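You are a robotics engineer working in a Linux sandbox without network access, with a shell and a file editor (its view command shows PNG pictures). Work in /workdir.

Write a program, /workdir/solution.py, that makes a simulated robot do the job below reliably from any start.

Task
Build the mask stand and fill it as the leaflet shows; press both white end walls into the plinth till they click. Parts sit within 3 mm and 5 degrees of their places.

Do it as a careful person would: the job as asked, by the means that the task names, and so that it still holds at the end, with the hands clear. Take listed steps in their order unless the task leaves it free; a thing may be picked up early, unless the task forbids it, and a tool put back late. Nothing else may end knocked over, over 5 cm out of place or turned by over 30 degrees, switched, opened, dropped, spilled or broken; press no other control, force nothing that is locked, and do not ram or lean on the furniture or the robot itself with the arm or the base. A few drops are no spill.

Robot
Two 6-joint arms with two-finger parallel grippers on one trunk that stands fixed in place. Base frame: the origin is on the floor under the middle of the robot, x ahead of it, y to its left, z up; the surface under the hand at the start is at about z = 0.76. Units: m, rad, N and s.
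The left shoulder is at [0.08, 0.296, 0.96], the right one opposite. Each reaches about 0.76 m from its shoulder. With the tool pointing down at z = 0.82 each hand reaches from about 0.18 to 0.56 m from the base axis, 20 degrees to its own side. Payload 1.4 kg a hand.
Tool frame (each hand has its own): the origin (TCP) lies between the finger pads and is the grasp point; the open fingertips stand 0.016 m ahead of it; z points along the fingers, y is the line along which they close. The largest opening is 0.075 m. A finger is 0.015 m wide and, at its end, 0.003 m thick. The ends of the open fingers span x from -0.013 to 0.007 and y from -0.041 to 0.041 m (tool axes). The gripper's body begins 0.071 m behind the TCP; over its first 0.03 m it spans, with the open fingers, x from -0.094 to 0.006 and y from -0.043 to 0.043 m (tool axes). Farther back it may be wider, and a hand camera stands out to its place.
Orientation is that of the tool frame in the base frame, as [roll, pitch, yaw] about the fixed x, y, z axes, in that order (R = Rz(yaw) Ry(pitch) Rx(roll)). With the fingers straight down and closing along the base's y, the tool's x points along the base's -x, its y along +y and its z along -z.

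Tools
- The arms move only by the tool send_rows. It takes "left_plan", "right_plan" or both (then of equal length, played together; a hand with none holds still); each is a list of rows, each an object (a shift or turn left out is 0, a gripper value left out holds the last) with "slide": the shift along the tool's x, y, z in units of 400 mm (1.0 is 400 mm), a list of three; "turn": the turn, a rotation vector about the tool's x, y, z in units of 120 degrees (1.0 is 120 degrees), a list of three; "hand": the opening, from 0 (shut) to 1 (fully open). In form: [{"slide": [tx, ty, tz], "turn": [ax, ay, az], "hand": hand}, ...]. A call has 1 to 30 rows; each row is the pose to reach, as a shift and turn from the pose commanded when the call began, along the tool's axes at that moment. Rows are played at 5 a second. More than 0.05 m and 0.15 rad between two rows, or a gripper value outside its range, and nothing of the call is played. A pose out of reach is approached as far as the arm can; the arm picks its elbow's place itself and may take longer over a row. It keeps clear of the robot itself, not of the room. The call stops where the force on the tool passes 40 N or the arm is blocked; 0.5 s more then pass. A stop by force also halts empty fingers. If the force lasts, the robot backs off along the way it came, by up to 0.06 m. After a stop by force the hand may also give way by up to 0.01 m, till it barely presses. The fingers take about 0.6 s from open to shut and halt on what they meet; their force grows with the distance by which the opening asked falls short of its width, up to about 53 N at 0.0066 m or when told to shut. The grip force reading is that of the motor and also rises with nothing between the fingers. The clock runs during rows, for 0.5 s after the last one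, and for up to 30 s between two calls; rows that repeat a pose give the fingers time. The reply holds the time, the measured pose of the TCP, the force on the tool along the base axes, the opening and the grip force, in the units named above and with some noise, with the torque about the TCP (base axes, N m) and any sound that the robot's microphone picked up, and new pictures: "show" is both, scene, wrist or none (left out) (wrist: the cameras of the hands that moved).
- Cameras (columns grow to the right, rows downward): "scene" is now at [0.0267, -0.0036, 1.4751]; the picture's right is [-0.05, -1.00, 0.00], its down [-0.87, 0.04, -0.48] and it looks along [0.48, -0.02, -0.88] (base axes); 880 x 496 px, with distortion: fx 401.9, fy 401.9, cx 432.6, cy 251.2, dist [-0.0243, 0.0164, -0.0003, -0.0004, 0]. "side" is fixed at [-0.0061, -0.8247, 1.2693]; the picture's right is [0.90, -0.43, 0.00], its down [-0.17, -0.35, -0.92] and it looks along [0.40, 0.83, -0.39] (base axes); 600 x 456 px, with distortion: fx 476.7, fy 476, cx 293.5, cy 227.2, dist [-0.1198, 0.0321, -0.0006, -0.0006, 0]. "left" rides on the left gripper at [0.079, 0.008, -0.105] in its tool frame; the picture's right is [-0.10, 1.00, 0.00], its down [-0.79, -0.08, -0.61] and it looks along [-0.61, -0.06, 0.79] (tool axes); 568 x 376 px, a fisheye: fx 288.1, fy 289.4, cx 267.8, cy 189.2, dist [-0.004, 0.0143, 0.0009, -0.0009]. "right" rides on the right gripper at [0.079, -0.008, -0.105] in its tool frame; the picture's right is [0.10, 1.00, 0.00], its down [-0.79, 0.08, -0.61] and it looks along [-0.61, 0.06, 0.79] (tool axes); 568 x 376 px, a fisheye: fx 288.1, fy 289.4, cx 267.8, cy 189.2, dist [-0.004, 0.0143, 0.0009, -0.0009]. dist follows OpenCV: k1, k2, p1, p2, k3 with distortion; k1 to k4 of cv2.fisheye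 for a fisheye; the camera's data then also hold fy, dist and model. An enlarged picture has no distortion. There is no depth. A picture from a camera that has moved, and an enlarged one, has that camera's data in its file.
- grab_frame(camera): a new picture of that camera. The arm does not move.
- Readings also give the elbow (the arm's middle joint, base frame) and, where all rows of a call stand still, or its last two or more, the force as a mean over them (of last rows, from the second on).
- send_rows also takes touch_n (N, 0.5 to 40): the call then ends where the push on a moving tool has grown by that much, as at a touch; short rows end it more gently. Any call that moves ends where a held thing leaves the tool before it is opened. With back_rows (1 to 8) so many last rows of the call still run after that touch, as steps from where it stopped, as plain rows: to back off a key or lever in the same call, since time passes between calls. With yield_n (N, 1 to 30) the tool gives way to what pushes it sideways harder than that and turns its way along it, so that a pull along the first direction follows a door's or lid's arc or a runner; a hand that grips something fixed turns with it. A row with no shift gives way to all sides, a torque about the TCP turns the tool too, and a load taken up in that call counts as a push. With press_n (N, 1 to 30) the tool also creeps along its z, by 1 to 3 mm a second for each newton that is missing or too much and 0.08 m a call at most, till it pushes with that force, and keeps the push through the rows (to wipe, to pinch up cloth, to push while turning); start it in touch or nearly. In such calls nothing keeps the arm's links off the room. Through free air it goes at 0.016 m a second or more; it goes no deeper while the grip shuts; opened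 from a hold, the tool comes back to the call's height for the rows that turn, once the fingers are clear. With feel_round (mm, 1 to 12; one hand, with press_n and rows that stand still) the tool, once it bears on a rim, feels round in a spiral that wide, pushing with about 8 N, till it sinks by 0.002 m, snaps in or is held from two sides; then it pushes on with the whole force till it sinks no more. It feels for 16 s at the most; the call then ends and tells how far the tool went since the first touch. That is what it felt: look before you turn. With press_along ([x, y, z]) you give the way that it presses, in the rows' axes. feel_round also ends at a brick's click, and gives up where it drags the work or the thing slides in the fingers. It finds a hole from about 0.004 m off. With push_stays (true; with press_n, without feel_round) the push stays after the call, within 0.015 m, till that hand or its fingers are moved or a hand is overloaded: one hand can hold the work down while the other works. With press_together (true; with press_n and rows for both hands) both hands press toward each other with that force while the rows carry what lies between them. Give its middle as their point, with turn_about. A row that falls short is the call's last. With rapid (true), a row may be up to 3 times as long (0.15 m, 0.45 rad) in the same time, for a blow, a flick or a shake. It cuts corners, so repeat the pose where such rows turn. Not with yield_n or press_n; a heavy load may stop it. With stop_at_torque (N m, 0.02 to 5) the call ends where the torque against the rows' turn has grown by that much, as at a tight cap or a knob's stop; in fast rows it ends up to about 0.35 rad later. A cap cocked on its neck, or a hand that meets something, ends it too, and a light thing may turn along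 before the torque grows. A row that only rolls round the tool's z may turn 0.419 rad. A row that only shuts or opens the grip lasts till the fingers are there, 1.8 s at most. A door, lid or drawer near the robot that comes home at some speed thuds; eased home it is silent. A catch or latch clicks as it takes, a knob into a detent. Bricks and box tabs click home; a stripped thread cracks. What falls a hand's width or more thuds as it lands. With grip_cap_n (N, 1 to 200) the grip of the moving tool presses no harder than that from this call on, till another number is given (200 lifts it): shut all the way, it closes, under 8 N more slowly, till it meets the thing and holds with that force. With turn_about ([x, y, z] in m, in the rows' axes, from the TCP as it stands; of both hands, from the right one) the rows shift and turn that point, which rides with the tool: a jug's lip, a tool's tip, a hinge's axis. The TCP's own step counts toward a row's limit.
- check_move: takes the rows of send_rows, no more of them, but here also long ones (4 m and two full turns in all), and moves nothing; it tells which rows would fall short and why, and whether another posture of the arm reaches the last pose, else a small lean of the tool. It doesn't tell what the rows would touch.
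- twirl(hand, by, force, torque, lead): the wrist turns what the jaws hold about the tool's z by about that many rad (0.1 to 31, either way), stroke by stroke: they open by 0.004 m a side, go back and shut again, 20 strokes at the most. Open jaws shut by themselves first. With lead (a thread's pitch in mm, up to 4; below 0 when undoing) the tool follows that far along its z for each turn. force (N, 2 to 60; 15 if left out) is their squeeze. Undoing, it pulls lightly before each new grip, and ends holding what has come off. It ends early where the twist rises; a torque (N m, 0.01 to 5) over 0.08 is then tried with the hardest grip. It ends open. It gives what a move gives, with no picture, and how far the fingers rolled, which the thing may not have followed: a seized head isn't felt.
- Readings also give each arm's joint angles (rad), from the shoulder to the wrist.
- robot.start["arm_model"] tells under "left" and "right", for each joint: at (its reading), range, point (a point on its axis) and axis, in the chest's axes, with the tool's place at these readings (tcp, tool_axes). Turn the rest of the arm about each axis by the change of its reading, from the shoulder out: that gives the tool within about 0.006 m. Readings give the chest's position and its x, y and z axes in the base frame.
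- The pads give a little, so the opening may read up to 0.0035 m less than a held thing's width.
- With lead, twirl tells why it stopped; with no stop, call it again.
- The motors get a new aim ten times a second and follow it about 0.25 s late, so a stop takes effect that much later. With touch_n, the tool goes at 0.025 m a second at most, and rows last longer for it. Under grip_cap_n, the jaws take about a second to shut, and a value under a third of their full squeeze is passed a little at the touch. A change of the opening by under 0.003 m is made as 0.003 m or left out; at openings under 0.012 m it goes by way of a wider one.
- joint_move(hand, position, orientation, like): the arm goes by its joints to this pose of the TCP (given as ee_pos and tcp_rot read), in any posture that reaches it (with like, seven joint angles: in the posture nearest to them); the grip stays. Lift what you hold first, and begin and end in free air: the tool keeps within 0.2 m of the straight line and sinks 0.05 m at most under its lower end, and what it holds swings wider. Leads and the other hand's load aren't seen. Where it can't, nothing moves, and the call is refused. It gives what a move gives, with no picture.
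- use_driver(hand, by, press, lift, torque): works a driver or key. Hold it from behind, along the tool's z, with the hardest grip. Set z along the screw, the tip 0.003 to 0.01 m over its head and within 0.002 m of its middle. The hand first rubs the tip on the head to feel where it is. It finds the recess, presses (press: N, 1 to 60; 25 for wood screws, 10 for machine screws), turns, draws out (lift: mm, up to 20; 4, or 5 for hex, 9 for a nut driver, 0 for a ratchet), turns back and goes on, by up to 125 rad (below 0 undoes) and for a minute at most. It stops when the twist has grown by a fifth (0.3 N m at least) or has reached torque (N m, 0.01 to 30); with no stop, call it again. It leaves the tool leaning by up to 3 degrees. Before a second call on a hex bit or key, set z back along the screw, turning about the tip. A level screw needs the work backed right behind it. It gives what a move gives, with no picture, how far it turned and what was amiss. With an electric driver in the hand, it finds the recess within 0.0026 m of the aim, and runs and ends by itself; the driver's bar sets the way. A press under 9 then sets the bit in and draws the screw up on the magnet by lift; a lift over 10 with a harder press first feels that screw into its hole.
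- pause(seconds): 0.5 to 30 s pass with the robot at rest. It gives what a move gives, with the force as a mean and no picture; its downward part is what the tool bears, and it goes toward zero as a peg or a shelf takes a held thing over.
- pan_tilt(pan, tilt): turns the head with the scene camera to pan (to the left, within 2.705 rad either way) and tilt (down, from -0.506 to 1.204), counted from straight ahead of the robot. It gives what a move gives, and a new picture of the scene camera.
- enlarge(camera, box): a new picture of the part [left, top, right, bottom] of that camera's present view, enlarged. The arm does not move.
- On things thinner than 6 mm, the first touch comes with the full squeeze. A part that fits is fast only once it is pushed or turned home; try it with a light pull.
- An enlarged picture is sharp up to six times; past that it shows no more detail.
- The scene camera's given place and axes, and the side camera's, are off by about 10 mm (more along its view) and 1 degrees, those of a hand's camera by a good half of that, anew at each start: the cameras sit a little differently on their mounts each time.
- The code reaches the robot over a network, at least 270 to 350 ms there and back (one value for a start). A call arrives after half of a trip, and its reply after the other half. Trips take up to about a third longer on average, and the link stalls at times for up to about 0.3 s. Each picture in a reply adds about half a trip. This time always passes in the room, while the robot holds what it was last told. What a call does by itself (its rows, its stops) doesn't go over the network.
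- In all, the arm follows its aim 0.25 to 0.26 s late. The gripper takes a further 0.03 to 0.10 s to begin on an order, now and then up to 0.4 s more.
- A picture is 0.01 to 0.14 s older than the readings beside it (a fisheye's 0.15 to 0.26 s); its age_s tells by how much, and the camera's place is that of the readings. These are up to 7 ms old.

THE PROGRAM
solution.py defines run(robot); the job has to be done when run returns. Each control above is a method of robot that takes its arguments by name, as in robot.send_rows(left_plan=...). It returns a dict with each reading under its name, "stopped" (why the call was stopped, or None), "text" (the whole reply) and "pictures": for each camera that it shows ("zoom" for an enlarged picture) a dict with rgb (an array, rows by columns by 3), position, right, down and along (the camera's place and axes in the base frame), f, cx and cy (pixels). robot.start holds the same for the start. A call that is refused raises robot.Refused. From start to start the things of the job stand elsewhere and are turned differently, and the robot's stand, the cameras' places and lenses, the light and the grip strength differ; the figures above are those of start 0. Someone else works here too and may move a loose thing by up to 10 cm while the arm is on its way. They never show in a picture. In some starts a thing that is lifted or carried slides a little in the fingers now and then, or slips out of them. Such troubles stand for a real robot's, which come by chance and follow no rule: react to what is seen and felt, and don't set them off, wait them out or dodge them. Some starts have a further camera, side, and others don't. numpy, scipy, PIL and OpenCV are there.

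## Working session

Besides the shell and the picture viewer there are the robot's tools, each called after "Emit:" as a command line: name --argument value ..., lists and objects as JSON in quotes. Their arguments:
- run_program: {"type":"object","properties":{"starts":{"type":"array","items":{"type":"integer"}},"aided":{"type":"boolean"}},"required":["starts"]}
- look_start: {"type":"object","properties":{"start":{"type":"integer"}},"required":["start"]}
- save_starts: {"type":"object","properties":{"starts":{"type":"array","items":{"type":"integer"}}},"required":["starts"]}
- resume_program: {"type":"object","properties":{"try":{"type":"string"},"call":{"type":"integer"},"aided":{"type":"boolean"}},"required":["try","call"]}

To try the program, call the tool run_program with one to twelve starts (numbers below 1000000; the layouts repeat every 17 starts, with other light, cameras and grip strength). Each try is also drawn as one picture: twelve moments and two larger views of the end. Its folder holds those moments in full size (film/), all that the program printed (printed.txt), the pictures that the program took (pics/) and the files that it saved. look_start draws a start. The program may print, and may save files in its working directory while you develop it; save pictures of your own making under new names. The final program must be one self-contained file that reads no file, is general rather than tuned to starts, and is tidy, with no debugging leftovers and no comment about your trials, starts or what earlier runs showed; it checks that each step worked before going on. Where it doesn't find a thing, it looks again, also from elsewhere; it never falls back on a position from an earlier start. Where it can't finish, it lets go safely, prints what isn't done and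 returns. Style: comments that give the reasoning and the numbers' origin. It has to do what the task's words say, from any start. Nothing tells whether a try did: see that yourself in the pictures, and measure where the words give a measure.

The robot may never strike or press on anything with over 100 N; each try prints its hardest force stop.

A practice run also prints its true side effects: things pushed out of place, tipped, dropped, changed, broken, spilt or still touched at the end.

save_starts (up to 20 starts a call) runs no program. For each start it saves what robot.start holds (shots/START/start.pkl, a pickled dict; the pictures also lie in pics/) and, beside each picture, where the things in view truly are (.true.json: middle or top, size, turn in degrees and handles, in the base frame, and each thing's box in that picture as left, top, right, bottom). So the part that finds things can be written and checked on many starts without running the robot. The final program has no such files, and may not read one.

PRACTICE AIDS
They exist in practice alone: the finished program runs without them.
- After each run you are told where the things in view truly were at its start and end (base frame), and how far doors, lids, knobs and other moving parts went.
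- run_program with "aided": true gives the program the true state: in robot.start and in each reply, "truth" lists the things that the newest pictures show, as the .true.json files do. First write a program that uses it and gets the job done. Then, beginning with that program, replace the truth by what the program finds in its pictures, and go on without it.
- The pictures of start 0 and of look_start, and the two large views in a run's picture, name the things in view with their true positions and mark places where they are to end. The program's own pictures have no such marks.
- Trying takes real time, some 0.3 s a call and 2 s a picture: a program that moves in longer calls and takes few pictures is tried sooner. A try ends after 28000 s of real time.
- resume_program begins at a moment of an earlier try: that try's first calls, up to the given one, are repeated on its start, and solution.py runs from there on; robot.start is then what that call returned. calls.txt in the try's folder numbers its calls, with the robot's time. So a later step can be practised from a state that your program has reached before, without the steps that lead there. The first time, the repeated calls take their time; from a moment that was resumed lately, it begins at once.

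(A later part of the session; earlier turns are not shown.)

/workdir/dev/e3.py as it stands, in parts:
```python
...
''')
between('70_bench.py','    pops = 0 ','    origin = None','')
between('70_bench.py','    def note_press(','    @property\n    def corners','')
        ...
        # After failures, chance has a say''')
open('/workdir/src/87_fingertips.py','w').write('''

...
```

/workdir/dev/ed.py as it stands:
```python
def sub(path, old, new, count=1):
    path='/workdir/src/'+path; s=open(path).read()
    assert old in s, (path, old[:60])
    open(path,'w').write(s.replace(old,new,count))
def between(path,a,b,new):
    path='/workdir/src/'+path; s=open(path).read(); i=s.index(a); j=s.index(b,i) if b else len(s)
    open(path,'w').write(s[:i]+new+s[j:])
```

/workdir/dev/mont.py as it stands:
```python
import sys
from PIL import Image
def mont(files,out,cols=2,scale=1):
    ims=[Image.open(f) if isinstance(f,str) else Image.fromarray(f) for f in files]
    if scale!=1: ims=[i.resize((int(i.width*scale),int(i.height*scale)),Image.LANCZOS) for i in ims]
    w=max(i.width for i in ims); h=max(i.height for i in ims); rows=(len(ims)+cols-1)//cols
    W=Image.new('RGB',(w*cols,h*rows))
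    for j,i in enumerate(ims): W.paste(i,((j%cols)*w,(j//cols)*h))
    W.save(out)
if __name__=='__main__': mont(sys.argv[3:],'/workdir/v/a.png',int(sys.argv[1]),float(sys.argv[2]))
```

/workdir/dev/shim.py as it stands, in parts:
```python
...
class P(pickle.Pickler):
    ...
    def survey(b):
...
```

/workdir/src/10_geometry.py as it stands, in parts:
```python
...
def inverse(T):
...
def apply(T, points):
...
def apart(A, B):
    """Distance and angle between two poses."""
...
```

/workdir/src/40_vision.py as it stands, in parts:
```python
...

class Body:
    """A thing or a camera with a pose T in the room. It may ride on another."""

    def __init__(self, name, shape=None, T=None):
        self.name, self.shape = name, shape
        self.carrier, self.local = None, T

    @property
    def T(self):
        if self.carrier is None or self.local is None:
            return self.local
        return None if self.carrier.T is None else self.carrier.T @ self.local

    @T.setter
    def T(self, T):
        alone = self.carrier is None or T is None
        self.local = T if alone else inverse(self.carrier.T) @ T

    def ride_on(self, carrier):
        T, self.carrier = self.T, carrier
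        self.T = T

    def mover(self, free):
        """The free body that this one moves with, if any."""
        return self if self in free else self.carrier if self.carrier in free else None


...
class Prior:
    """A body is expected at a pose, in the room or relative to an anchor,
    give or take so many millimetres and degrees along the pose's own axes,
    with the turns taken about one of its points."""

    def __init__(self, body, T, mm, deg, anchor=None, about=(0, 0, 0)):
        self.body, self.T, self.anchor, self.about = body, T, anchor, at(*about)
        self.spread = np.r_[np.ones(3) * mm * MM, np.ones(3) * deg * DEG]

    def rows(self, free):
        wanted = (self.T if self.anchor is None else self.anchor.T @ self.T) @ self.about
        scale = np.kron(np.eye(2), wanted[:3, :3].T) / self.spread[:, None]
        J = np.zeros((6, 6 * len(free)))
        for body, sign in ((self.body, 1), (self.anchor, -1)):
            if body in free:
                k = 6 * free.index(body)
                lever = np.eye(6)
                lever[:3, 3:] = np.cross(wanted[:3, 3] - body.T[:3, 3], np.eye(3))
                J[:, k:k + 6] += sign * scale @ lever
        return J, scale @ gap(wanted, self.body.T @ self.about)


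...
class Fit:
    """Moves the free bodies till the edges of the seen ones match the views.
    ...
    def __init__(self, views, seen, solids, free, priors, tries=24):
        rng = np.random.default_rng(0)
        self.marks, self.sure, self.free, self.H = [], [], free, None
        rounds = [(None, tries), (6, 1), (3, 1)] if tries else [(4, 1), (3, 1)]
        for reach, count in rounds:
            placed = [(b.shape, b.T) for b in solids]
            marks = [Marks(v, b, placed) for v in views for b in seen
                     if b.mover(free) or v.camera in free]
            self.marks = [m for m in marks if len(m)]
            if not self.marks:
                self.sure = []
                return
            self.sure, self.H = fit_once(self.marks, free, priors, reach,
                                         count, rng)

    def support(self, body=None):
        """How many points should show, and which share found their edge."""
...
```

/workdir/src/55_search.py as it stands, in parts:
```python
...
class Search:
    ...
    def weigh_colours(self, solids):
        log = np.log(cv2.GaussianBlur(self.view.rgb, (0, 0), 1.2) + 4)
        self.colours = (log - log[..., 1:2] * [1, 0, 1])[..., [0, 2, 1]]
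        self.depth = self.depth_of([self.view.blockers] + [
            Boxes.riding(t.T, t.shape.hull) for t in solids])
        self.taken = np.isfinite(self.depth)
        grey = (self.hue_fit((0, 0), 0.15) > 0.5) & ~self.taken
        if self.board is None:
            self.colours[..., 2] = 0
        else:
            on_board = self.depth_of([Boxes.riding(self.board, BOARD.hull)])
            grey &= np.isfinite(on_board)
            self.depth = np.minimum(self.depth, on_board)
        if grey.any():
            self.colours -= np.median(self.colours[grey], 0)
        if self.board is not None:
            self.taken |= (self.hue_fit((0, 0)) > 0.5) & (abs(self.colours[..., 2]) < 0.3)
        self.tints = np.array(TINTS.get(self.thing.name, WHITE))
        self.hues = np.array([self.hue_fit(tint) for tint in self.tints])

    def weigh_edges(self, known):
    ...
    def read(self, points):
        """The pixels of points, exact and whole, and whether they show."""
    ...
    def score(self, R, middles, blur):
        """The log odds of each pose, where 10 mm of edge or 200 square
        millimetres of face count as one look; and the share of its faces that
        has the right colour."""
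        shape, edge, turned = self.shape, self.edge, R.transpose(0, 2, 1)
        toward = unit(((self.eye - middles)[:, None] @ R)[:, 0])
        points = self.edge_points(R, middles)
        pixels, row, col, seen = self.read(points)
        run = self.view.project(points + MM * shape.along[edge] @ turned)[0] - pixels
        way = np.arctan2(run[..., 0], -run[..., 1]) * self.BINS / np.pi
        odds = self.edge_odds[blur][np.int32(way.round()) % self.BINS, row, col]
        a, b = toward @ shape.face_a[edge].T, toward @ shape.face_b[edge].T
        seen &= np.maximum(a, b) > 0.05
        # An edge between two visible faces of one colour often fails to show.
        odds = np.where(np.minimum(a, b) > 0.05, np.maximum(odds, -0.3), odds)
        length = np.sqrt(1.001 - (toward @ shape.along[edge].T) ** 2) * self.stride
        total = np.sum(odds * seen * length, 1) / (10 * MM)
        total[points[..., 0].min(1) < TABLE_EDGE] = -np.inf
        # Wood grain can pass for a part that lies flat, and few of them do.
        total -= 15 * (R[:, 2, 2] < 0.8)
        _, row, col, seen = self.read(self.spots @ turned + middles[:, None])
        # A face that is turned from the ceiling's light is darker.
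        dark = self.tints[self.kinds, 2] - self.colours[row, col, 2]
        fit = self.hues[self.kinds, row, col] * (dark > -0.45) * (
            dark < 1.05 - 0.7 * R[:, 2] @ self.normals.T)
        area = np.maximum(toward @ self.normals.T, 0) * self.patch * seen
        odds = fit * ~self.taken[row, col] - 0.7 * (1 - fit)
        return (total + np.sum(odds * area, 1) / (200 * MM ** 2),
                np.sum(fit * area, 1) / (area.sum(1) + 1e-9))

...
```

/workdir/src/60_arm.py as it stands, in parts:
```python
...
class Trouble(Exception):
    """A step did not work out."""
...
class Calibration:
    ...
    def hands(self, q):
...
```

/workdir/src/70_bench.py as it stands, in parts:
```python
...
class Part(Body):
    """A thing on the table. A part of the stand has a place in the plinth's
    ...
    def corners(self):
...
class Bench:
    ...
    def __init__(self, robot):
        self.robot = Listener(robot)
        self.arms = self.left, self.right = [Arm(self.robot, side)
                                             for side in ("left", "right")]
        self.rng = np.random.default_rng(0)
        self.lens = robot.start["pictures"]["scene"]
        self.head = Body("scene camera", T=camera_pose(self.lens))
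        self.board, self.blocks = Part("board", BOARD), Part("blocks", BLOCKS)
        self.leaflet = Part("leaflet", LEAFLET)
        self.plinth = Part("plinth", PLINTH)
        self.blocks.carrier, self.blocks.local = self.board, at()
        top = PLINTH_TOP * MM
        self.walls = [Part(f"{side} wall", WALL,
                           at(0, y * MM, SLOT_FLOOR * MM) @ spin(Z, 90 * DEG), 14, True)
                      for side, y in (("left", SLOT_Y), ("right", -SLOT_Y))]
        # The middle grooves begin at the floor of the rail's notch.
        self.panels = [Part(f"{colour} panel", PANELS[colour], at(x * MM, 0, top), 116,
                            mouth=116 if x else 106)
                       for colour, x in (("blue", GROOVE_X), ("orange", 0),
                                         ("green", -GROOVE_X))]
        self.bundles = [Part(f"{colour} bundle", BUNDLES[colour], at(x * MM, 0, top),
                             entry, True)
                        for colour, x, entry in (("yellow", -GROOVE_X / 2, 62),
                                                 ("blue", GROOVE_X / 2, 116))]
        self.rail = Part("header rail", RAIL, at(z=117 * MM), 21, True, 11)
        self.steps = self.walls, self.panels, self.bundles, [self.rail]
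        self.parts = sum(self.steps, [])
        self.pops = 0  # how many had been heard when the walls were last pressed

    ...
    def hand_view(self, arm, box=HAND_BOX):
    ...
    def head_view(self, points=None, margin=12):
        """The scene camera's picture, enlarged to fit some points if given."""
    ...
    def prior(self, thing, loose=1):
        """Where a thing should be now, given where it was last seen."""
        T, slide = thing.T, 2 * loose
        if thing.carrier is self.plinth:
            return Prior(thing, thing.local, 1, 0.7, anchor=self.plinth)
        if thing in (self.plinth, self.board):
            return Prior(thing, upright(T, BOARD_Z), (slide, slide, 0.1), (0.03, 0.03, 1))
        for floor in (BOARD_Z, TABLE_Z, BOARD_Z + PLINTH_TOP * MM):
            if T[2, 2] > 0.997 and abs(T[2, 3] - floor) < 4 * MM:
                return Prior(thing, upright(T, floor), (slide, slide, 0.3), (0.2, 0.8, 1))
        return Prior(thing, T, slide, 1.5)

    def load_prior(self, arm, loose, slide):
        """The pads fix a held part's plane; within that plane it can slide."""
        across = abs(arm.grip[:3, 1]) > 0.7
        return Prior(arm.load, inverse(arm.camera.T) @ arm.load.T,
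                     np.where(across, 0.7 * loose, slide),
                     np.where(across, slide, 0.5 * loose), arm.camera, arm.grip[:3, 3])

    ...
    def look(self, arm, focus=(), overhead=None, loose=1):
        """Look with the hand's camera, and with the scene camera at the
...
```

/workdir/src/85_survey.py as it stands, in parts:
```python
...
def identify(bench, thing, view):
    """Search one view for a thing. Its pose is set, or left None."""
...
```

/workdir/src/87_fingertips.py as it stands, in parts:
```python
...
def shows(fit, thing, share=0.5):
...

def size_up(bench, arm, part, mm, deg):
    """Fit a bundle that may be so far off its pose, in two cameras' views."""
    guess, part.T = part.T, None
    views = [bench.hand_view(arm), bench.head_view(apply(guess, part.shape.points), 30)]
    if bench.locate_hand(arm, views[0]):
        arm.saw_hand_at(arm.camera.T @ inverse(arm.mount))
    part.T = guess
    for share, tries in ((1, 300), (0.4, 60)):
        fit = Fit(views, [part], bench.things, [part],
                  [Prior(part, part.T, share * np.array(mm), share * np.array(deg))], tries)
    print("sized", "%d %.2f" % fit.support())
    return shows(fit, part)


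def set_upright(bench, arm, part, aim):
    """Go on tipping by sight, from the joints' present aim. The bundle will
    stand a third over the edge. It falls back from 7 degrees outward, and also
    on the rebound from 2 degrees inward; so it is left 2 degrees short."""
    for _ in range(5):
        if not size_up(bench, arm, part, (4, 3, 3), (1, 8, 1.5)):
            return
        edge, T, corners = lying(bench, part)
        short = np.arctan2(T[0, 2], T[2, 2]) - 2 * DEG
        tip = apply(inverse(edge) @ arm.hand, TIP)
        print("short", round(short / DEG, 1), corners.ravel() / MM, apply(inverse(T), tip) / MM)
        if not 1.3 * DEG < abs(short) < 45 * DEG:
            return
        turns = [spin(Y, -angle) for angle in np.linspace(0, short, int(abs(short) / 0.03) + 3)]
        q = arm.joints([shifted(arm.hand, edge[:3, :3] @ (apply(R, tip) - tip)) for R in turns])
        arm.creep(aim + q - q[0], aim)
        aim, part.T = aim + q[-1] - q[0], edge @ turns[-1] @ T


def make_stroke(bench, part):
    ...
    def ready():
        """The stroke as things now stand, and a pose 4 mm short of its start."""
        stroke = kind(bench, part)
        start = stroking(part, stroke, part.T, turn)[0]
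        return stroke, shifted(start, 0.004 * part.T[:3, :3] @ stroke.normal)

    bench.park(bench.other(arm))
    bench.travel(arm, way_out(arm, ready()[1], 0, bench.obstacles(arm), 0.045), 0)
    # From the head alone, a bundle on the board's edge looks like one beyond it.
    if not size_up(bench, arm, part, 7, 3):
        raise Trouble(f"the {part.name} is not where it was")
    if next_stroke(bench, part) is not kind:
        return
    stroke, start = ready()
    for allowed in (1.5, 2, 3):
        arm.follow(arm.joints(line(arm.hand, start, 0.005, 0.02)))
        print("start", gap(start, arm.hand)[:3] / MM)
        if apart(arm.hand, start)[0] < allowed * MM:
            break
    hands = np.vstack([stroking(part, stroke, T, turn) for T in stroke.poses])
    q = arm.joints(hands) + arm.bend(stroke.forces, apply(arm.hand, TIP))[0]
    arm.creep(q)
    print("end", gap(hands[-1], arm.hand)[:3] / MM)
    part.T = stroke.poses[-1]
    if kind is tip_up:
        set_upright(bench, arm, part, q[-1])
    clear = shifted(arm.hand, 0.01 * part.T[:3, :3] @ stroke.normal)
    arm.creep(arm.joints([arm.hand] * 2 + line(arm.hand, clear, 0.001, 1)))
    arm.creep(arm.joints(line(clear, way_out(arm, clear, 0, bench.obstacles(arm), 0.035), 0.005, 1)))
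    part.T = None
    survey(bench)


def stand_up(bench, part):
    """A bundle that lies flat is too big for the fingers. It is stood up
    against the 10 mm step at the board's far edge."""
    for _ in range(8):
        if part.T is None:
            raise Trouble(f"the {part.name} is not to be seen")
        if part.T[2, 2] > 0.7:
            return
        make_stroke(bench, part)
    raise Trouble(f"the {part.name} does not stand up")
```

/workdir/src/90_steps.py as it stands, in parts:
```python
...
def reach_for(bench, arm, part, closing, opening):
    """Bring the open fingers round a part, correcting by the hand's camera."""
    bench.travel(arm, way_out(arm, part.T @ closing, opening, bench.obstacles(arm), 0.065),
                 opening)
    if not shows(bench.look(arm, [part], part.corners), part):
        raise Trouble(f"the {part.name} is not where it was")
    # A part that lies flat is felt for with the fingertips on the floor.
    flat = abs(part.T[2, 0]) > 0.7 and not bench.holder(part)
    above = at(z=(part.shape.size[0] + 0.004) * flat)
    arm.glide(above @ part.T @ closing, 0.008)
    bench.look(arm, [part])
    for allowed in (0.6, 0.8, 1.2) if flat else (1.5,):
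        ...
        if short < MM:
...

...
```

```bash
cd /workdir/dev; W=520 ./ev.sh 037_start29 037_start30 037_start32 037_start49 | sed 's/stroker left//; s/\[left wall\]//'; ls ../runs/037_start30/u*.jpg | xargs -n1 basename | tr '\n' ' '; python3 mont.py 2 0.48 $(ls ../runs/037_start30/u*.jpg | head -5) ../runs/037_start49/u*.jpg $(ls ../runs/037_start29/u*.jpg | head -4)
```

```text
--- 037_start29
lying [ -5.15 -33.09 -6.12 -1.55 116.87 -7.13] [ 1. -0.02 0.09]  4.8 [ 0.3 -0.76 -0.57] [ 0.29 0.64 -0.71] sized 423 0.74 lying [ 6.46 -33.08 -9.2 9.56 116.88 -9.07] [ 0.98 -0.02 0.2 ] start [ 2.18 -0.73 5.64] start [-0.28 -0.12 1.26] end [-22.23 10.86 -42.21] sized 390 0.34 
 120  lying [-10.58 -33.88 1.54 -7.52 116.05 -1.82] [ 1. -0.02 -0.02] stroker right 1.3 [ 0.69 0.15 -0.71] [ 0.22 -0.98 -0. ] sized 365 0.62 lying [ -7.48 -47.39 0.62 -6.49 102.6 1.89] [ 1. -0.01 0.04] start [-0.4 -0.26 -0.07] end [-4.32 1.61 -0.31] 
 157  lying [ 8.31 -31.53 -11.18 13.94 118.36 -11.68] [ 1. -0.04 0.01]  11.1 [ 0.57 -0.08 -0.82] [-0.14 -0.99 -0. ] sized 409 0.65 lying [ 15.51 -25.48 -10.75 18.09 124.44 -6.49] [ 1. -0.02 0.02] start [ 1.06 -2.69 7.35] start [1.06 0.93 0.03] end [ 6.21 2.01 -0.72] sized 457 0.43 
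 206  lying [ 7.41 -32.25 -10.96 7.85 117.75 -11.84] [ 1. -0. 0.01]  10.3 [ 0.43 -0.48 -0.77] [ 0.39 0.86 -0.32] sized 351 0.62 lying [ 13.39 -32.31 -16.67 15.67 117.64 -19.9 ] [ 1. -0.02 -0. ] start [ 1.26 -0.89 8.96] start [1.12 1.51 0.03] end [-29. 12.17 -46.85] sized 356 0.30 
 255  lying [ -8.72 -31.05 -0.9 -7.24 118.92 -3.26] [ 1. -0.01 -0.01] stroker right 1.3 [ 0.59 0.38 -0.71] [-0.79 0.09 -0.61] sized 318 0.76 lying [ 2.28 119.64 -10.59 2.69 -30.36 -10.89] [ 1. 0. -0.06] lying [ 2.28 119.64 -10.59 2.69 -30.36 -10.89] [ 1. 0. -0.06]  9.5 [ 0.29 -0.71 -0.64] [ 0.26 0.7 -0.66] sized 372 0.64 lying [ 0.84 119.59 -10.36 1.21 -30.4 -10.91] [ 1. 0. -0.03] start [ 0.65 -0.58 2.68] start [ 1.56 -0.05 0.58] end [ 3.77 0.91 -2.39] sized 373 0.84 short 18.4 [ 12.62 -30.09
 346  lying [ 9.74 -30.6 -11.02 10.21 119.39 -11.72] [ 1. -0. 0.]  11.1 [ 0.57 -0.08 -0.82] [-0.14 -0.99 -0. ] sized 436 0.69 lying [ 15.54 129.81 -4.77 16.73 -19.9 -13.98] [1. 0.01 0. ] start [-1.98 -0.88 -2.67] start [-1.49 -0.78 -3.27] start [-0.48 -0.76 -1.68] end [ 2.68 0.96 -0.72] sized 367 0.44 
 397  lying [ 6.07 121.04 -11.05 6.64 -28.96 -10.5 ] [ 1. 0. -0.]  8.9 [ 0.29 -0.71 -0.64] [ 0.25 0.7 -0.66] sized 365 0.74 lying [ 4.13 120.86 -8.71 5.8 -29.13 -9.34] [1. 0.01 0. ] start [2.25 0.35 2.24] start [ 2.7 -1.02 0.64] start [ 1.65 0.06 -0.55] end [ 0.85 0.9 -1.08] sized 391 0.76 short 13.0 [ 11.86 123.16 -2.57 12.81 -26.83 -3.93] [-14.86 -8.79 86.54] sized 321 0.75 short -3.2 [ 9.51 -27.62 4.2 10.23 122.38 4.38] [-8.74 -9.51 83.89] sized 325 0.65 short -2.9 [ 5.08 -28.35 7.46 9.56 
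 468  Not finished: the yellow bundle does not stand up. # end t=476 real=526 calls=155
--- 037_start30
lying [ 10.64 156.6 -13.46 18.45 331.42 -13. ] [ 0.94 -0.04 0.34]  1.4 [ 0.26 -0.01 -0.97] [-0.02 -1. -0. ] sized 557 0.62 lying [ 12.71 157.39 -15.92 18.25 332.28 -13.11] [ 0.95 -0.04 0.32] start [0.3 0.2 2.5] start [-1.24 1.23 -3.16] start [-0.29 -0.55 -2.08] end [-20.38 -1.06 -23.08] sized 413 0.42 
 123  lying [ 2.16 155.68 -10.4 11.22 330.45 -10.85] [ 0.98 -0.05 0.21]  1.6 [ 0.17 -0. -0.98] [-0.03 -1. -0. ] sized 525 0.57 lying [ 10.2 157.5 -20.57 13.45 332.35 -14.01] [ 0.97 -0.03 0.24] start [-1.34 0.51 -2.97] start [-0.62 -0.25 -0.08] end [-18.44 -1.54 -19.46] sized 361 0.52 short 12.9 [ 29.81 152.8 -8.51 32.88 327.73 -12.74] [-39.52 -12.01 80.27] sized 311 0.39 
 173  lying [ 1.16 154.9 -10.22 9.79 329.68 -10.35] [ 0.99 -0.05 0.13]  1.8 [ 0.17 -0.01 -0.98] [-0.03 -1. -0. ] sized 514 0.57 lying [ 3.37 156.11 -13.12 12.19 330.89 -13.13] [ 0.99 -0.05 0.13] start [-0.09 0.09 1. ] end [-16.53 -0.28 -19.83] sized 343 0.42 
 215  lying [ 0.26 329.43 -10.61 0.28 154.43 -10.64] [1. 0. 0.]  2.3 [ 0.17 -0.01 -0.98] [-0.03 -1. -0. ] sized 500 0.70 lying [ 9.43 334.58 -20.99 11.46 159.62 -24.04] [1. 0.01 0.01] start [-1.17 -0.33 -2.13] start [-0.01 -0.16 1.86] end [ 3.06 -3.25 -2.09] sized 517 0.72 short 13.3 [ 7.57 330.22 -4.57 10.85 155.25 -5.15] [ 5.82 -0.54 91.96] sized 266 0.93 short -4.5 [ 13.03 330.01 0.27 13.17 155.01 0.22] [ 8.03 -3.18 92.48] sized 343 0.87 short -2.6 [ 11.76 154.57 0.38 12.17 329.57 -0.2 ] [
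 276  # stood [-7.7 242.3 0.0 | -0.0 0.2 -0.2] Not finished: x. # end t=282 real=305 calls=91
--- 037_start32
lying [ 4.37 125.39 -11.31 6.21 -24.58 -13.46] [0.93 0.01 0.37]  5.0 [ 0.49 -0.72 -0.5 ] [ 0.57 0.69 -0.43] sized 307 0.66 lying [ -4.49 124.07 -2.21 -2.85 -25.91 -4.02] [0.94 0.01 0.34] lying [ -4.49 124.07 -2.21 -2.85 -25.91 -4.02] [0.94 0.01 0.34] stroker left 1.7 [ 0.76 0.05 -0.64] [-0.07 1. -0. ] sized 326 0.77 lying [ 5.64 -31.08 -11.41 6.71 118.9 -13.77] [ 0.93 -0. 0.37] lying [ 5.64 -31.08 -11.41 6.71 118.9 -13.77] [ 0.93 -0. 0.37] stroker left 5.1 [ 0.76 0.05 -0.64] [ 0.07 -1. -0. ] sized 327 0
 149  # stood [-3.2 49.8 -0.0 | -0.1 0.3 -0.9] Not finished: x. # end t=157 real=179 calls=44
--- 037_start49
lying [ 5.02 124.78 -11.98 5.36 -25.22 -12.26] [0.94 0. 0.35]  5.5 [ 0.73 -0.22 -0.64] [-0.29 -0.96 -0. ] sized 414 0.43 Not finished: the yellow bundle is not where it was. # end t=100 real=116 calls=24
u024.jpg u031.jpg u039.jpg u045.jpg u048.jpg u056.jpg u061.jpg u069.jpg u075.jpg u078.jpg u081.jpg u084.jpg u087.jpg 
```

View /workdir/v/a.png

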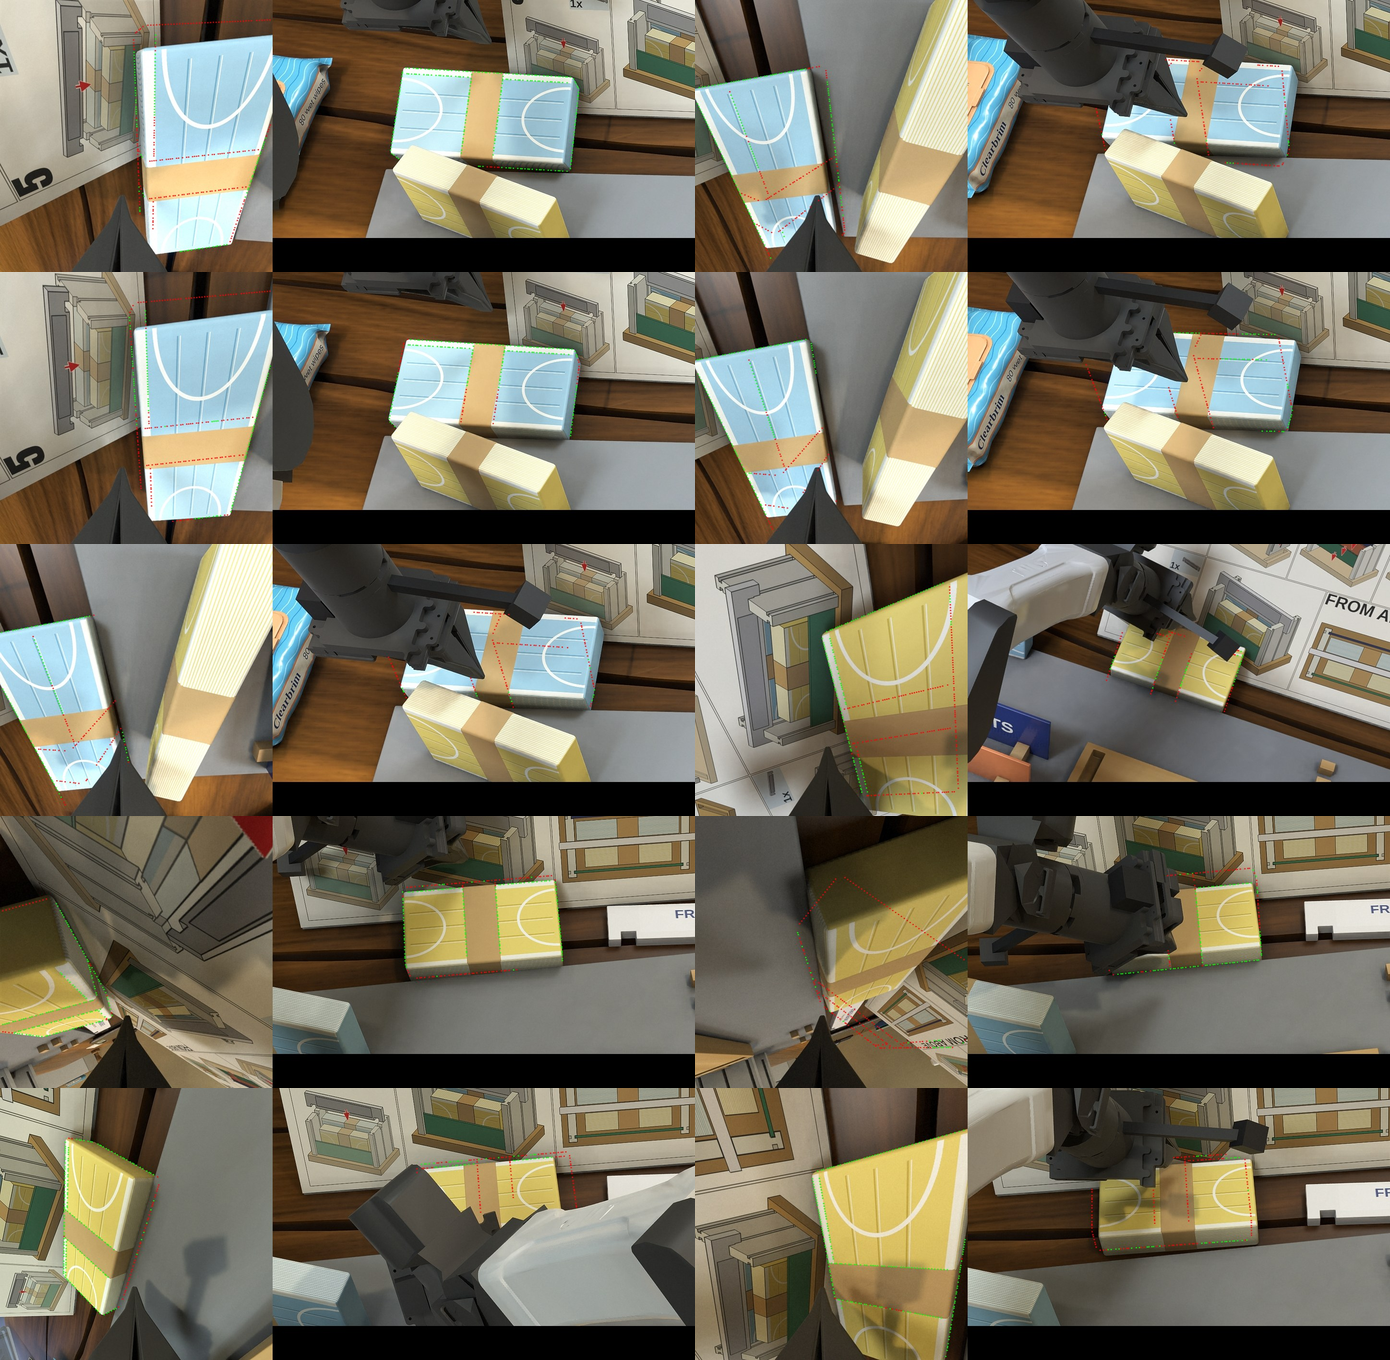

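```bash
cd /workdir/dev; grep -n "Prior(" ../src/*.py | grep -v "^../src/40" | grep "about\|grip\[" ; python3 - <<'E'
from ed import *
F='87_fingertips.py'
sub('40_vision.py','''    give or take so many millimetres and degrees along the pose's own axes,
    with the turns taken about one of its points."""

    def __init__(self, body, T, mm, deg, anchor=None, about=(0, 0, 0)):
        self.body, self.T, self.anchor, self.about = body, T, anchor, at(*about)''','''    give or take so many millimetres and degrees. These are counted along and
    about its own axes, or those of a frame that rides with it."""

    def __init__(self, body, T, mm, deg, anchor=None, about=at()):
        self.body, self.T, self.anchor, self.about = body, T, anchor, about''')
sub('70_bench.py','arm.camera, arm.grip[:3, 3])','arm.camera, at(*arm.grip[:3, 3]))')
sub('70_bench.py','''        return Prior(thing, T, slide, 1.5)
''','''        corners = thing.corners
        low = corners[corners[:, 2] < corners[:, 2].min() + 3 * MM].mean(0)
        for floor in (BOARD_Z, TABLE_Z):
            if abs(low[2] - floor) < 4 * MM:
                return Prior(thing, at(z=floor - low[2]) @ T, (slide, slide, 0.5), 1.5,
                             about=inverse(T) @ at(*low))
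        return Prior(thing, T, slide, 1.5)
''')
sub('40_vision.py','if b.mover(free) or v.camera in free]','if b.mover(free) or v.camera in free and b.landmark]')
sub('40_vision.py','''    def __init__(self, name, shape=None, T=None):
        self.name, self.shape''','''    landmark = True  # whether a camera may take its bearings from it

    def __init__(self, name, shape=None, T=None):
        self.name, self.shape''') if 'class Body' in open('/workdir/src/40_vision.py').read() else print('body elsewhere')
sub('70_bench.py','''        self.plinth = Part("plinth", PLINTH)
''','''        self.leaflet.landmark = False  # its model is rough, and it may get nudged
        self.plinth = Part("plinth", PLINTH)
''')
sub('55_search.py','''        # Wood grain can pass''','''        if self.board is not None:
            # What has its middle beside the board hardly stays clear of the table.
            beside = (abs(apply(inverse(self.board), middles)) > BOARD.high)[:, :2].any(1)
            total -= 15 * (beside & (points[..., 2].min(1) > TABLE_Z + 3 * MM))
        # Wood grain can pass''')
between(F,'def size_up(','def set_upright(','''def size_up(bench, arm, part):
    """Fit a bundle that is being tipped, and may be ten degrees off."""
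    views = [bench.hand_view(arm), bench.head_view(part.corners, 30)]
    hand = Prior(arm.camera, arm.camera.T, 2, 0.5)
    for deg, tries in ((7, 300), (2, 60)):
        fit = Fit(views, bench.things, bench.things, [part, arm.camera],
                  [hand, Prior(part, part.T, 2, (0.5, deg, 1))], tries)
    print("sized", "%d %.2f" % fit.support(part))
    return shows(fit, part, 0.65)


''')
sub(F,'size_up(bench, arm, part, (4, 3, 3), (1, 8, 1.5))','size_up(bench, arm, part)')
sub(F,'''    # From the head alone, a bundle on the board's edge looks like one beyond it.
    if not size_up(bench, arm, part, 7, 3):
''','''    if not shows(bench.look(arm, [part], part.corners), part):
''')
sub(F,'''    if kind is tip_up:
''','''    # Fingers that have slipped off have sprung away by their lead.
    if kind is tip_up and apart(hands[-1], arm.hand)[0] < 0.018:
''')
sub(F,'''    part.T = None
    survey(bench)
''','''    part.T = None
    survey(bench)
    identify(bench, bench.leaflet, bench.head_view())
''')
sub(F,'''    for _ in range(8):
        if part.T is None:
            raise Trouble(f"the {part.name} is not to be seen")
        if part.T[2, 2] > 0.7:
            return
        make_stroke(bench, part)
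    raise Trouble(f"the {part.name} does not stand up")
''','''    for _ in range(6):
        if part.T is not None and part.T[2, 2] < 0.7:
            make_stroke(bench, part)
    if part.T is None or part.T[2, 2] < 0.7:
        raise Trouble(f"the {part.name} does not stand up")
''')
E
grep -n "class Body" -A6 ../src/*.py | head -12; ls t*.py | tr '\n' ' '
```

```text
../src/40_vision.py:5:class Body:
../src/40_vision.py-6-    """A thing or a camera with a pose T in the room. It may ride on another."""
../src/40_vision.py-7-
../src/40_vision.py-8-    landmark = True  # whether a camera may take its bearings from it
../src/40_vision.py-9-
../src/40_vision.py-10-    def __init__(self, name, shape=None, T=None):
../src/40_vision.py-11-        self.name, self.shape = name, shape
t1.py t10.py t11.py t12.py t13.py t14.py t15.py t16.py t17.py t18.py t19.py t2.py t20.py t21.py t22.py t23.py t24.py t25.py t26.py t27.py t28.py t29.py t3.py t30.py t31.py t4.py t5.py t6.py t7.py t8.py t9.py 
```

Emit:
run_program --starts '[29,30,32,49]'

```text
start 29: the program ran to its end; ended at 195 s after 63 calls; force stops 0; side effects: none; picture: runs/038_start29/film.png
truly, at the start (base frame, m): green panel middle [0.3, 0.218, 0.794], turned -90.0 degrees; orange panel middle [0.355, 0.218, 0.8], turned -90.0 degrees; blue panel middle [0.41, 0.218, 0.806], turned -90.0 degrees; yellow mask bundle middle [0.612, 0.022, 0.784], turned -91.0 degrees; blue mask bundle middle [0.499, 0.218, 0.817], turned -111.0 degrees; header rail middle [0.607, -0.22, 0.766], turned 85.0 degrees; grooved end wall middle [0.355, -0.21, 0.836], turned -90.0 degrees; grooved end wall middle [0.355, -0.295, 0.836], turned -90.0 degrees; mask stand plinth middle [0.375, -0.03,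 0.782], turned -90.0 degrees; grey parts board middle [0.415, -0.02, 0.773], turned -90.0 degrees; wet wipe pack middle [0.334, 0.488, 0.785], turned -40.0 degrees; travel wipe sachet middle [0.353, 0.538, 0.815], turned -78.0 degrees; wet wipe pack middle [0.502, 0.509, 0.836], turned -7.0 degrees; wet wipe pack middle [0.414, 0.559, 0.785], turned -37.0 degrees; wet wipe pack middle [0.608, 0.462, 0.785], turned -4.0 degrees; wet wipe pack middle [0.592, 0.565, 0.876], turned -88.0 degrees
truly, at the end (base frame, m): green panel middle [0.3, 0.217, 0.794], turned -90.0 degrees; orange panel middle [0.355, 0.217, 0.8], turned -90.0 degrees; blue panel middle [0.41, 0.218, 0.806], turned -90.0 degrees; yellow mask bundle middle [0.567, 0.023, 0.813], turned -90.0 degrees; blue mask bundle middle [0.499, 0.218, 0.817], turned -111.0 degrees; header rail middle [0.607, -0.22, 0.766], turned 85.0 degrees; grooved end wall middle [0.355, -0.21, 0.836], turned -90.0 degrees; grooved end wall middle [0.355, -0.295, 0.836], turned -90.0 degrees; travel wipe sachet middle [0.353, 0.538, 0.815], turned -78.0 degrees; wet wipe pack middle [0.334, 0.488, 0.785], turned -40.0 degrees; wet wipe pack middle [0.414, 0.559, 0.785], turned -37.0 degrees; wet wipe pack middle [0.502, 0.509, 0.836], turned -7.0 degrees; travel wipe sachet middle [0.283, 0.666, 0.766], turned -126.0 degrees; travel wipe sachet middle [0.303, 0.697, 0.778], turned -114.0 degrees; wet wipe pack middle [0.497, 0.648, 0.834], turned -165.0 degrees; wet wipe pack middle [0.464, 0.656, 0.785], turned -33.0 degrees
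truly, parts that move: kitchen scale tare button slides from 0 (shut) to 2 (open) mm: -0 at the start, -0 to -0 on the way, -0 at the end
# stood [0.8 43.1 0.1 | -0.0 0.0 -0.7]
Not finished: x.
# end t=192 real=220 calls=63

start 30: the program ran to its end; ended at 147 s after 48 calls; force stops 0; side effects: none; picture: runs/038_start30/film.png
truly, at the start (base frame, m): green panel middle [0.25, 0.267, 0.794], turned -90.0 degrees; orange panel middle [0.305, 0.267, 0.8], turned -90.0 degrees; blue panel middle [0.36, 0.267, 0.806], turned -90.0 degrees; yellow mask bundle middle [0.447, 0.244, 0.813], turned 69.0 degrees; blue mask bundle middle [0.57, 0.271, 0.79], turned 87.0 degrees; header rail middle [0.413, -0.248, 0.793], turned 92.0 degrees; grooved end wall middle [0.305, -0.16, 0.836], turned -90.0 degrees; grooved end wall middle [0.305, -0.245, 0.836], turned -90.0 degrees; mask stand plinth middle [0.325, 0.02, 0.782], turned -90.0 degrees; grey parts board middle [0.365, 0.03, 0.773], turned -90.0 degrees; wet wipe pack middle [0.284, 0.538, 0.785], turned -40.0 degrees; travel wipe sachet middle [0.303, 0.588, 0.815], turned -78.0 degrees; wet wipe pack middle [0.452, 0.559, 0.836], turned -7.0 degrees; wet wipe pack middle [0.364, 0.609, 0.785], turned -37.0 degrees; wet wipe pack middle [0.558, 0.512, 0.785], turned -4.0 degrees; wet wipe pack middle [0.542, 0.615, 0.876], turned -88.0 degrees
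truly, at the end (base frame, m): green panel middle [0.25, 0.267, 0.794], turned -90.0 degrees; orange panel middle [0.305, 0.267, 0.8], turned -90.0 degrees; blue panel middle [0.36, 0.267, 0.806], turned -90.0 degrees; yellow mask bundle middle [0.447, 0.244, 0.813], turned 69.0 degrees; blue mask bundle middle [0.517, 0.27, 0.817], turned 90.0 degrees; header rail middle [0.413, -0.248, 0.793], turned 92.0 degrees; grooved end wall middle [0.305, -0.16, 0.836], turned -90.0 degrees; grooved end wall middle [0.305, -0.245, 0.836], turned -90.0 degrees; travel wipe sachet middle [0.303, 0.588, 0.815], turned -78.0 degrees; wet wipe pack middle [0.284, 0.538, 0.785], turned -40.0 degrees; wet wipe pack middle [0.452, 0.559, 0.836], turned -7.0 degrees; wet wipe pack middle [0.364, 0.609, 0.785], turned -37.0 degrees; kitchen scale tare button middle [0.504, -0.505, 0.779], slid to -0.0 (shut 0.0, open 0.002); wet wipe pack middle [0.542, 0.615, 0.876], turned -88.0 degrees; wet wipe pack middle [0.447, 0.698, 0.834], turned -165.0 degrees; packing card middle [0.45, -0.66, 0.76], turned -86.0 degrees
truly, parts that move: kitchen scale tare button slides from 0 (shut) to 2 (open) mm: -0 at the start, -0 to -0 on the way, -0 at the end
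# stood [-5.5 240.2 0.0 | 0.0 0.3 -0.4]
Not finished: x.
# end t=144 real=179 calls=48

start 32: the program ran to its end; ended at 129 s after 38 calls; force stops 0; side effects: none; picture: runs/038_start32/film.png
truly, at the start (base frame, m): green panel middle [0.4, 0.317, 0.794], turned -90.0 degrees; orange panel middle [0.455, 0.317, 0.8], turned -90.0 degrees; blue panel middle [0.51, 0.318, 0.806], turned -90.0 degrees; yellow mask bundle middle [0.708, 0.13, 0.789], turned -90.0 degrees; blue mask bundle middle [0.654, 0.405, 0.817], turned -85.0 degrees; header rail middle [0.535, -0.258, 0.793], turned -14.0 degrees; grooved end wall middle [0.455, -0.11, 0.836], turned -90.0 degrees; grooved end wall middle [0.455, -0.195, 0.836], turned -90.0 degrees; mask stand plinth middle [0.475, 0.07, 0.782], turned -90.0 degrees; grey parts board middle [0.515, 0.08, 0.773], turned -90.0 degrees; kitchen scale tare button middle [0.654, -0.455, 0.779], slid to -0.0 (shut 0.0, open 0.002); wet wipe pack middle [0.434, 0.588, 0.785], turned -40.0 degrees; packing card middle [0.6, -0.61, 0.76], turned -86.0 degrees; travel wipe sachet middle [0.453, 0.638, 0.815], turned -78.0 degrees
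truly, at the end (base frame, m): green panel middle [0.4, 0.317, 0.794], turned -90.0 degrees; orange panel middle [0.455, 0.317, 0.8], turned -90.0 degrees; blue panel middle [0.51, 0.317, 0.806], turned -90.0 degrees; yellow mask bundle middle [0.666, 0.13, 0.813], turned -90.0 degrees; blue mask bundle middle [0.654, 0.405, 0.817], turned -85.0 degrees; header rail middle [0.535, -0.258, 0.793], turned -14.0 degrees; grooved end wall middle [0.455, -0.11, 0.836], turned -90.0 degrees; grooved end wall middle [0.455, -0.195, 0.836], turned -90.0 degrees; wet wipe pack middle [0.434, 0.588, 0.785], turned -40.0 degrees; travel wipe sachet middle [0.453, 0.638, 0.815], turned -78.0 degrees; wet wipe pack middle [0.514, 0.659, 0.785], turned -37.0 degrees; travel wipe sachet middle [0.383, 0.766, 0.766], turned -126.0 degrees; wet wipe pack middle [0.602, 0.609, 0.836], turned -7.0 degrees; travel wipe sachet middle [0.403, 0.797, 0.778], turned -114.0 degrees
truly, parts that move: kitchen scale tare button slides from 0 (shut) to 2 (open) mm: -0 at the start, -0 to -0 on the way, -0 at the end
# stood [-3.2 50.0 -0.0 | -0.1 0.2 -1.0]
Not finished: x.
# end t=126 real=161 calls=38

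start 49: the program ran to its end; ended at 131 s after 38 calls; force stops 0; side effects: none; picture: runs/038_start49/film.png
truly, at the start (base frame, m): green panel middle [0.4, 0.317, 0.794], turned -90.0 degrees; orange panel middle [0.455, 0.317, 0.8], turned -90.0 degrees; blue panel middle [0.51, 0.317, 0.806], turned -90.0 degrees; yellow mask bundle middle [0.708, 0.13, 0.789], turned -90.0 degrees; blue mask bundle middle [0.654, 0.405, 0.817], turned -85.0 degrees; header rail middle [0.535, -0.258, 0.793], turned -14.0 degrees; grooved end wall middle [0.455, -0.11, 0.836], turned -90.0 degrees; grooved end wall middle [0.455, -0.195, 0.836], turned -90.0 degrees; mask stand plinth middle [0.475, 0.07, 0.782], turned -90.0 degrees; grey parts board middle [0.515, 0.08, 0.773], turned -90.0 degrees; wet wipe pack middle [0.434, 0.588, 0.785], turned -40.0 degrees; travel wipe sachet middle [0.453, 0.638, 0.815], turned -78.0 degrees
truly, at the end (base frame, m): green panel middle [0.4, 0.317, 0.794], turned -90.0 degrees; orange panel middle [0.455, 0.317, 0.8], turned -90.0 degrees; blue panel middle [0.51, 0.317, 0.806], turned -90.0 degrees; yellow mask bundle middle [0.667, 0.131, 0.813], turned -90.0 degrees; blue mask bundle middle [0.654, 0.405, 0.817], turned -85.0 degrees; header rail middle [0.535, -0.258, 0.793], turned -14.0 degrees; grooved end wall middle [0.455, -0.11, 0.836], turned -90.0 degrees; grooved end wall middle [0.455, -0.195, 0.836], turned -90.0 degrees; wet wipe pack middle [0.434, 0.588, 0.785], turned -40.0 degrees; travel wipe sachet middle [0.453, 0.638, 0.815], turned -78.0 degrees; wet wipe pack middle [0.514, 0.659, 0.785], turned -37.0 degrees; travel wipe sachet middle [0.383, 0.766, 0.766], turned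 -126.0 degrees; wet wipe pack middle [0.602, 0.609, 0.836], turned -7.0 degrees; travel wipe sachet middle [0.403, 0.797, 0.778], turned -114.0 degrees; packing card middle [0.6, -0.61, 0.76], turned -86.0 degrees
# stood [1.5 50.5 0.3 | 0.3 -1.6 0.6]
Not finished: x.
# end t=128 real=157 calls=38
```

```bash
cd /workdir/dev; W=620 ./ev.sh 038_start29 038_start30 038_start32 038_start49 | sed 's/stroker left//; s/\[left wall\]//'; python3 mont.py 2 0.45 $(ls ../runs/038_start30/u*.jpg | tail -1) $(ls ../runs/038_start49/u*.jpg | tail -1) $(ls ../runs/038_start29/u*.jpg | tail -1) $(ls ../runs/038_start32/u*.jpg | tail -1)
```

```text
--- 038_start29
lying [ 1.3 -33.25 -9.42 6.17 116.66 -11.71] [ 0.98 -0.03 0.21]  3.8 [ 0.43 -0.48 -0.77] [ 0.39 0.86 -0.32] lying [ 2.55 -33.06 -10.99 6.07 116.9 -11.57] [ 0.98 -0.02 0.2 ] start [0.93 1. 4.91] start [ 0.24 -0.79 1.73] end [-25.1 12.39 -43.23] 
 114  lying [ -0.17 -32.83 -10.2 0.25 117.17 -10.89] [ 1. -0. -0.]  5.5 [ 0.28 -0.71 -0.64] [ 0.26 0.7 -0.66] lying [ 0.16 117.31 -10.87 0.32 -32.69 -11.05] [1. 0. 0.] start [ 0.96 -0.26 6.61] start [ 0.75 -1.42 2.44] start [-0.25 1.13 -2.32] end [ 5.75 1.94 -3.34] sized 385 0.92 short 22.0 [ 11.89 -31.85 -5.44 12.9 118.14 -5.72] [-12.62 1.09 86.8 ] sized 338 0.98 short -2.7 [ 12.54 -32.15 1.23 13.64 117.84 1. ] [-12.73 -1.52 86.56] sized 296 0.97 short -1.8 [ 12.24 -32.16 -0.43 13.08 117.84 -0.94] [-14.15 0.52 86.89] sized 298 0.98 short -1.7 [ 12.32 -32.18 -0.47 13.08 117.81 -1. ] [-13.57
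 184  # stood [0.8 43.1 0.1 | -0.0 0.0 -0.7] Not finished: x. # end t=192 real=220 calls=63
--- 038_start30
lying [ 8.33 155.61 -10.56 16.5 330.42 -10.76] [ 0.94 -0.04 0.33]  1.4 [ 0.26 -0.01 -0.97] [-0.03 -1. -0. ] lying [ 9.41 155.66 -12.1 17.97 330.45 -11.78] [ 0.94 -0.05 0.34] start [-0.55 0.85 -3.54] start [-1.46 1.73 -2.94] start [0.88 0.27 2.52] end [ 2.57 -1.17 -0.93] sized 480 0.97 short 17.7 [ 12.47 152.79 -4.56 13.16 327.79 -4.54] [-8.9 1.73 91.96] sized 344 0.93 short -4.3 [ 13.74 152.86 0.48 14.05 327.86 1.56] [-8.8 1.94 90.61] sized 356 0.93 short -2.4 [ 13.51 152.87 -0.35 13.89 327.87 0.61] [-8.91 1.63 90.17] sized 361 0.93 short -2.3 [ 13.6 152.91 -0.39 13.96 327.9 0.65] [-8.82 1.42 90.3 ] s
 138  # stood [-5.5 240.2 0.0 | 0.0 0.3 -0.4] Not finished: x. # end t=144 real=179 calls=48
--- 038_start32
lying [ 4.12 125.62 -9.15 7.21 -24.32 -11.95] [0.97 0.02 0.25]  8.4 [ 0.76 0.06 -0.64] [ 0.08 -1. -0. ] lying [ 4.76 125. -10.45 5.44 -25. -10. ] [0.96 0.01 0.27] start [-0.59 0.55 -1.05] end [-2.57 1.04 -8.72] sized 266 0.89 short 8.4 [ 12.85 -24.56 -7.36 14.68 125.43 -6.64] [-1.23 1.16 82.9 ] sized 256 0.88 short 1.8 [ 13.91 -24.44 -8.18 16.02 125.54 -6.71] [-2.88 1.34 84.89] sized 251 0.87 short 0.7 [ 13.87 -24.36 -8.16 15.97 125.62 -6.55] [-3.08 1.12 85.17] 
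 117  # stood [-3.2 50.0 -0.0 | -0.1 0.2 -1.0] Not finished: x. # end t=126 real=161 calls=38
--- 038_start49
lying [ 4.47 124.53 -10.69 4.57 -25.47 -10.35] [0.95 0. 0.31]  6.8 [ 0.76 0.04 -0.64] [ 0.06 -1. -0. ] lying [ 4.14 123.74 -10.15 4.23 -26.26 -9.96] [0.95 0. 0.31] start [1.57 0.58 4.3 ] start [0.84 0.22 1.91] start [-0.94 -0.9 -4.11] end [-0.43 0.13 -5.24] sized 343 0.94 short 7.9 [ 13.69 124.96 -1.39 13.91 -25.04 -2.17] [ 1.86 -0.67 81.83] sized 331 0.94 short -0.7 [ 13.95 -25.15 0.19 13.98 124.85 0.77] [ 2.05 -0.82 81.7 ] 
 120  # stood [1.5 50.5 0.3 | 0.3 -1.6 0.6] Not finished: x. # end t=128 real=157 calls=38
```

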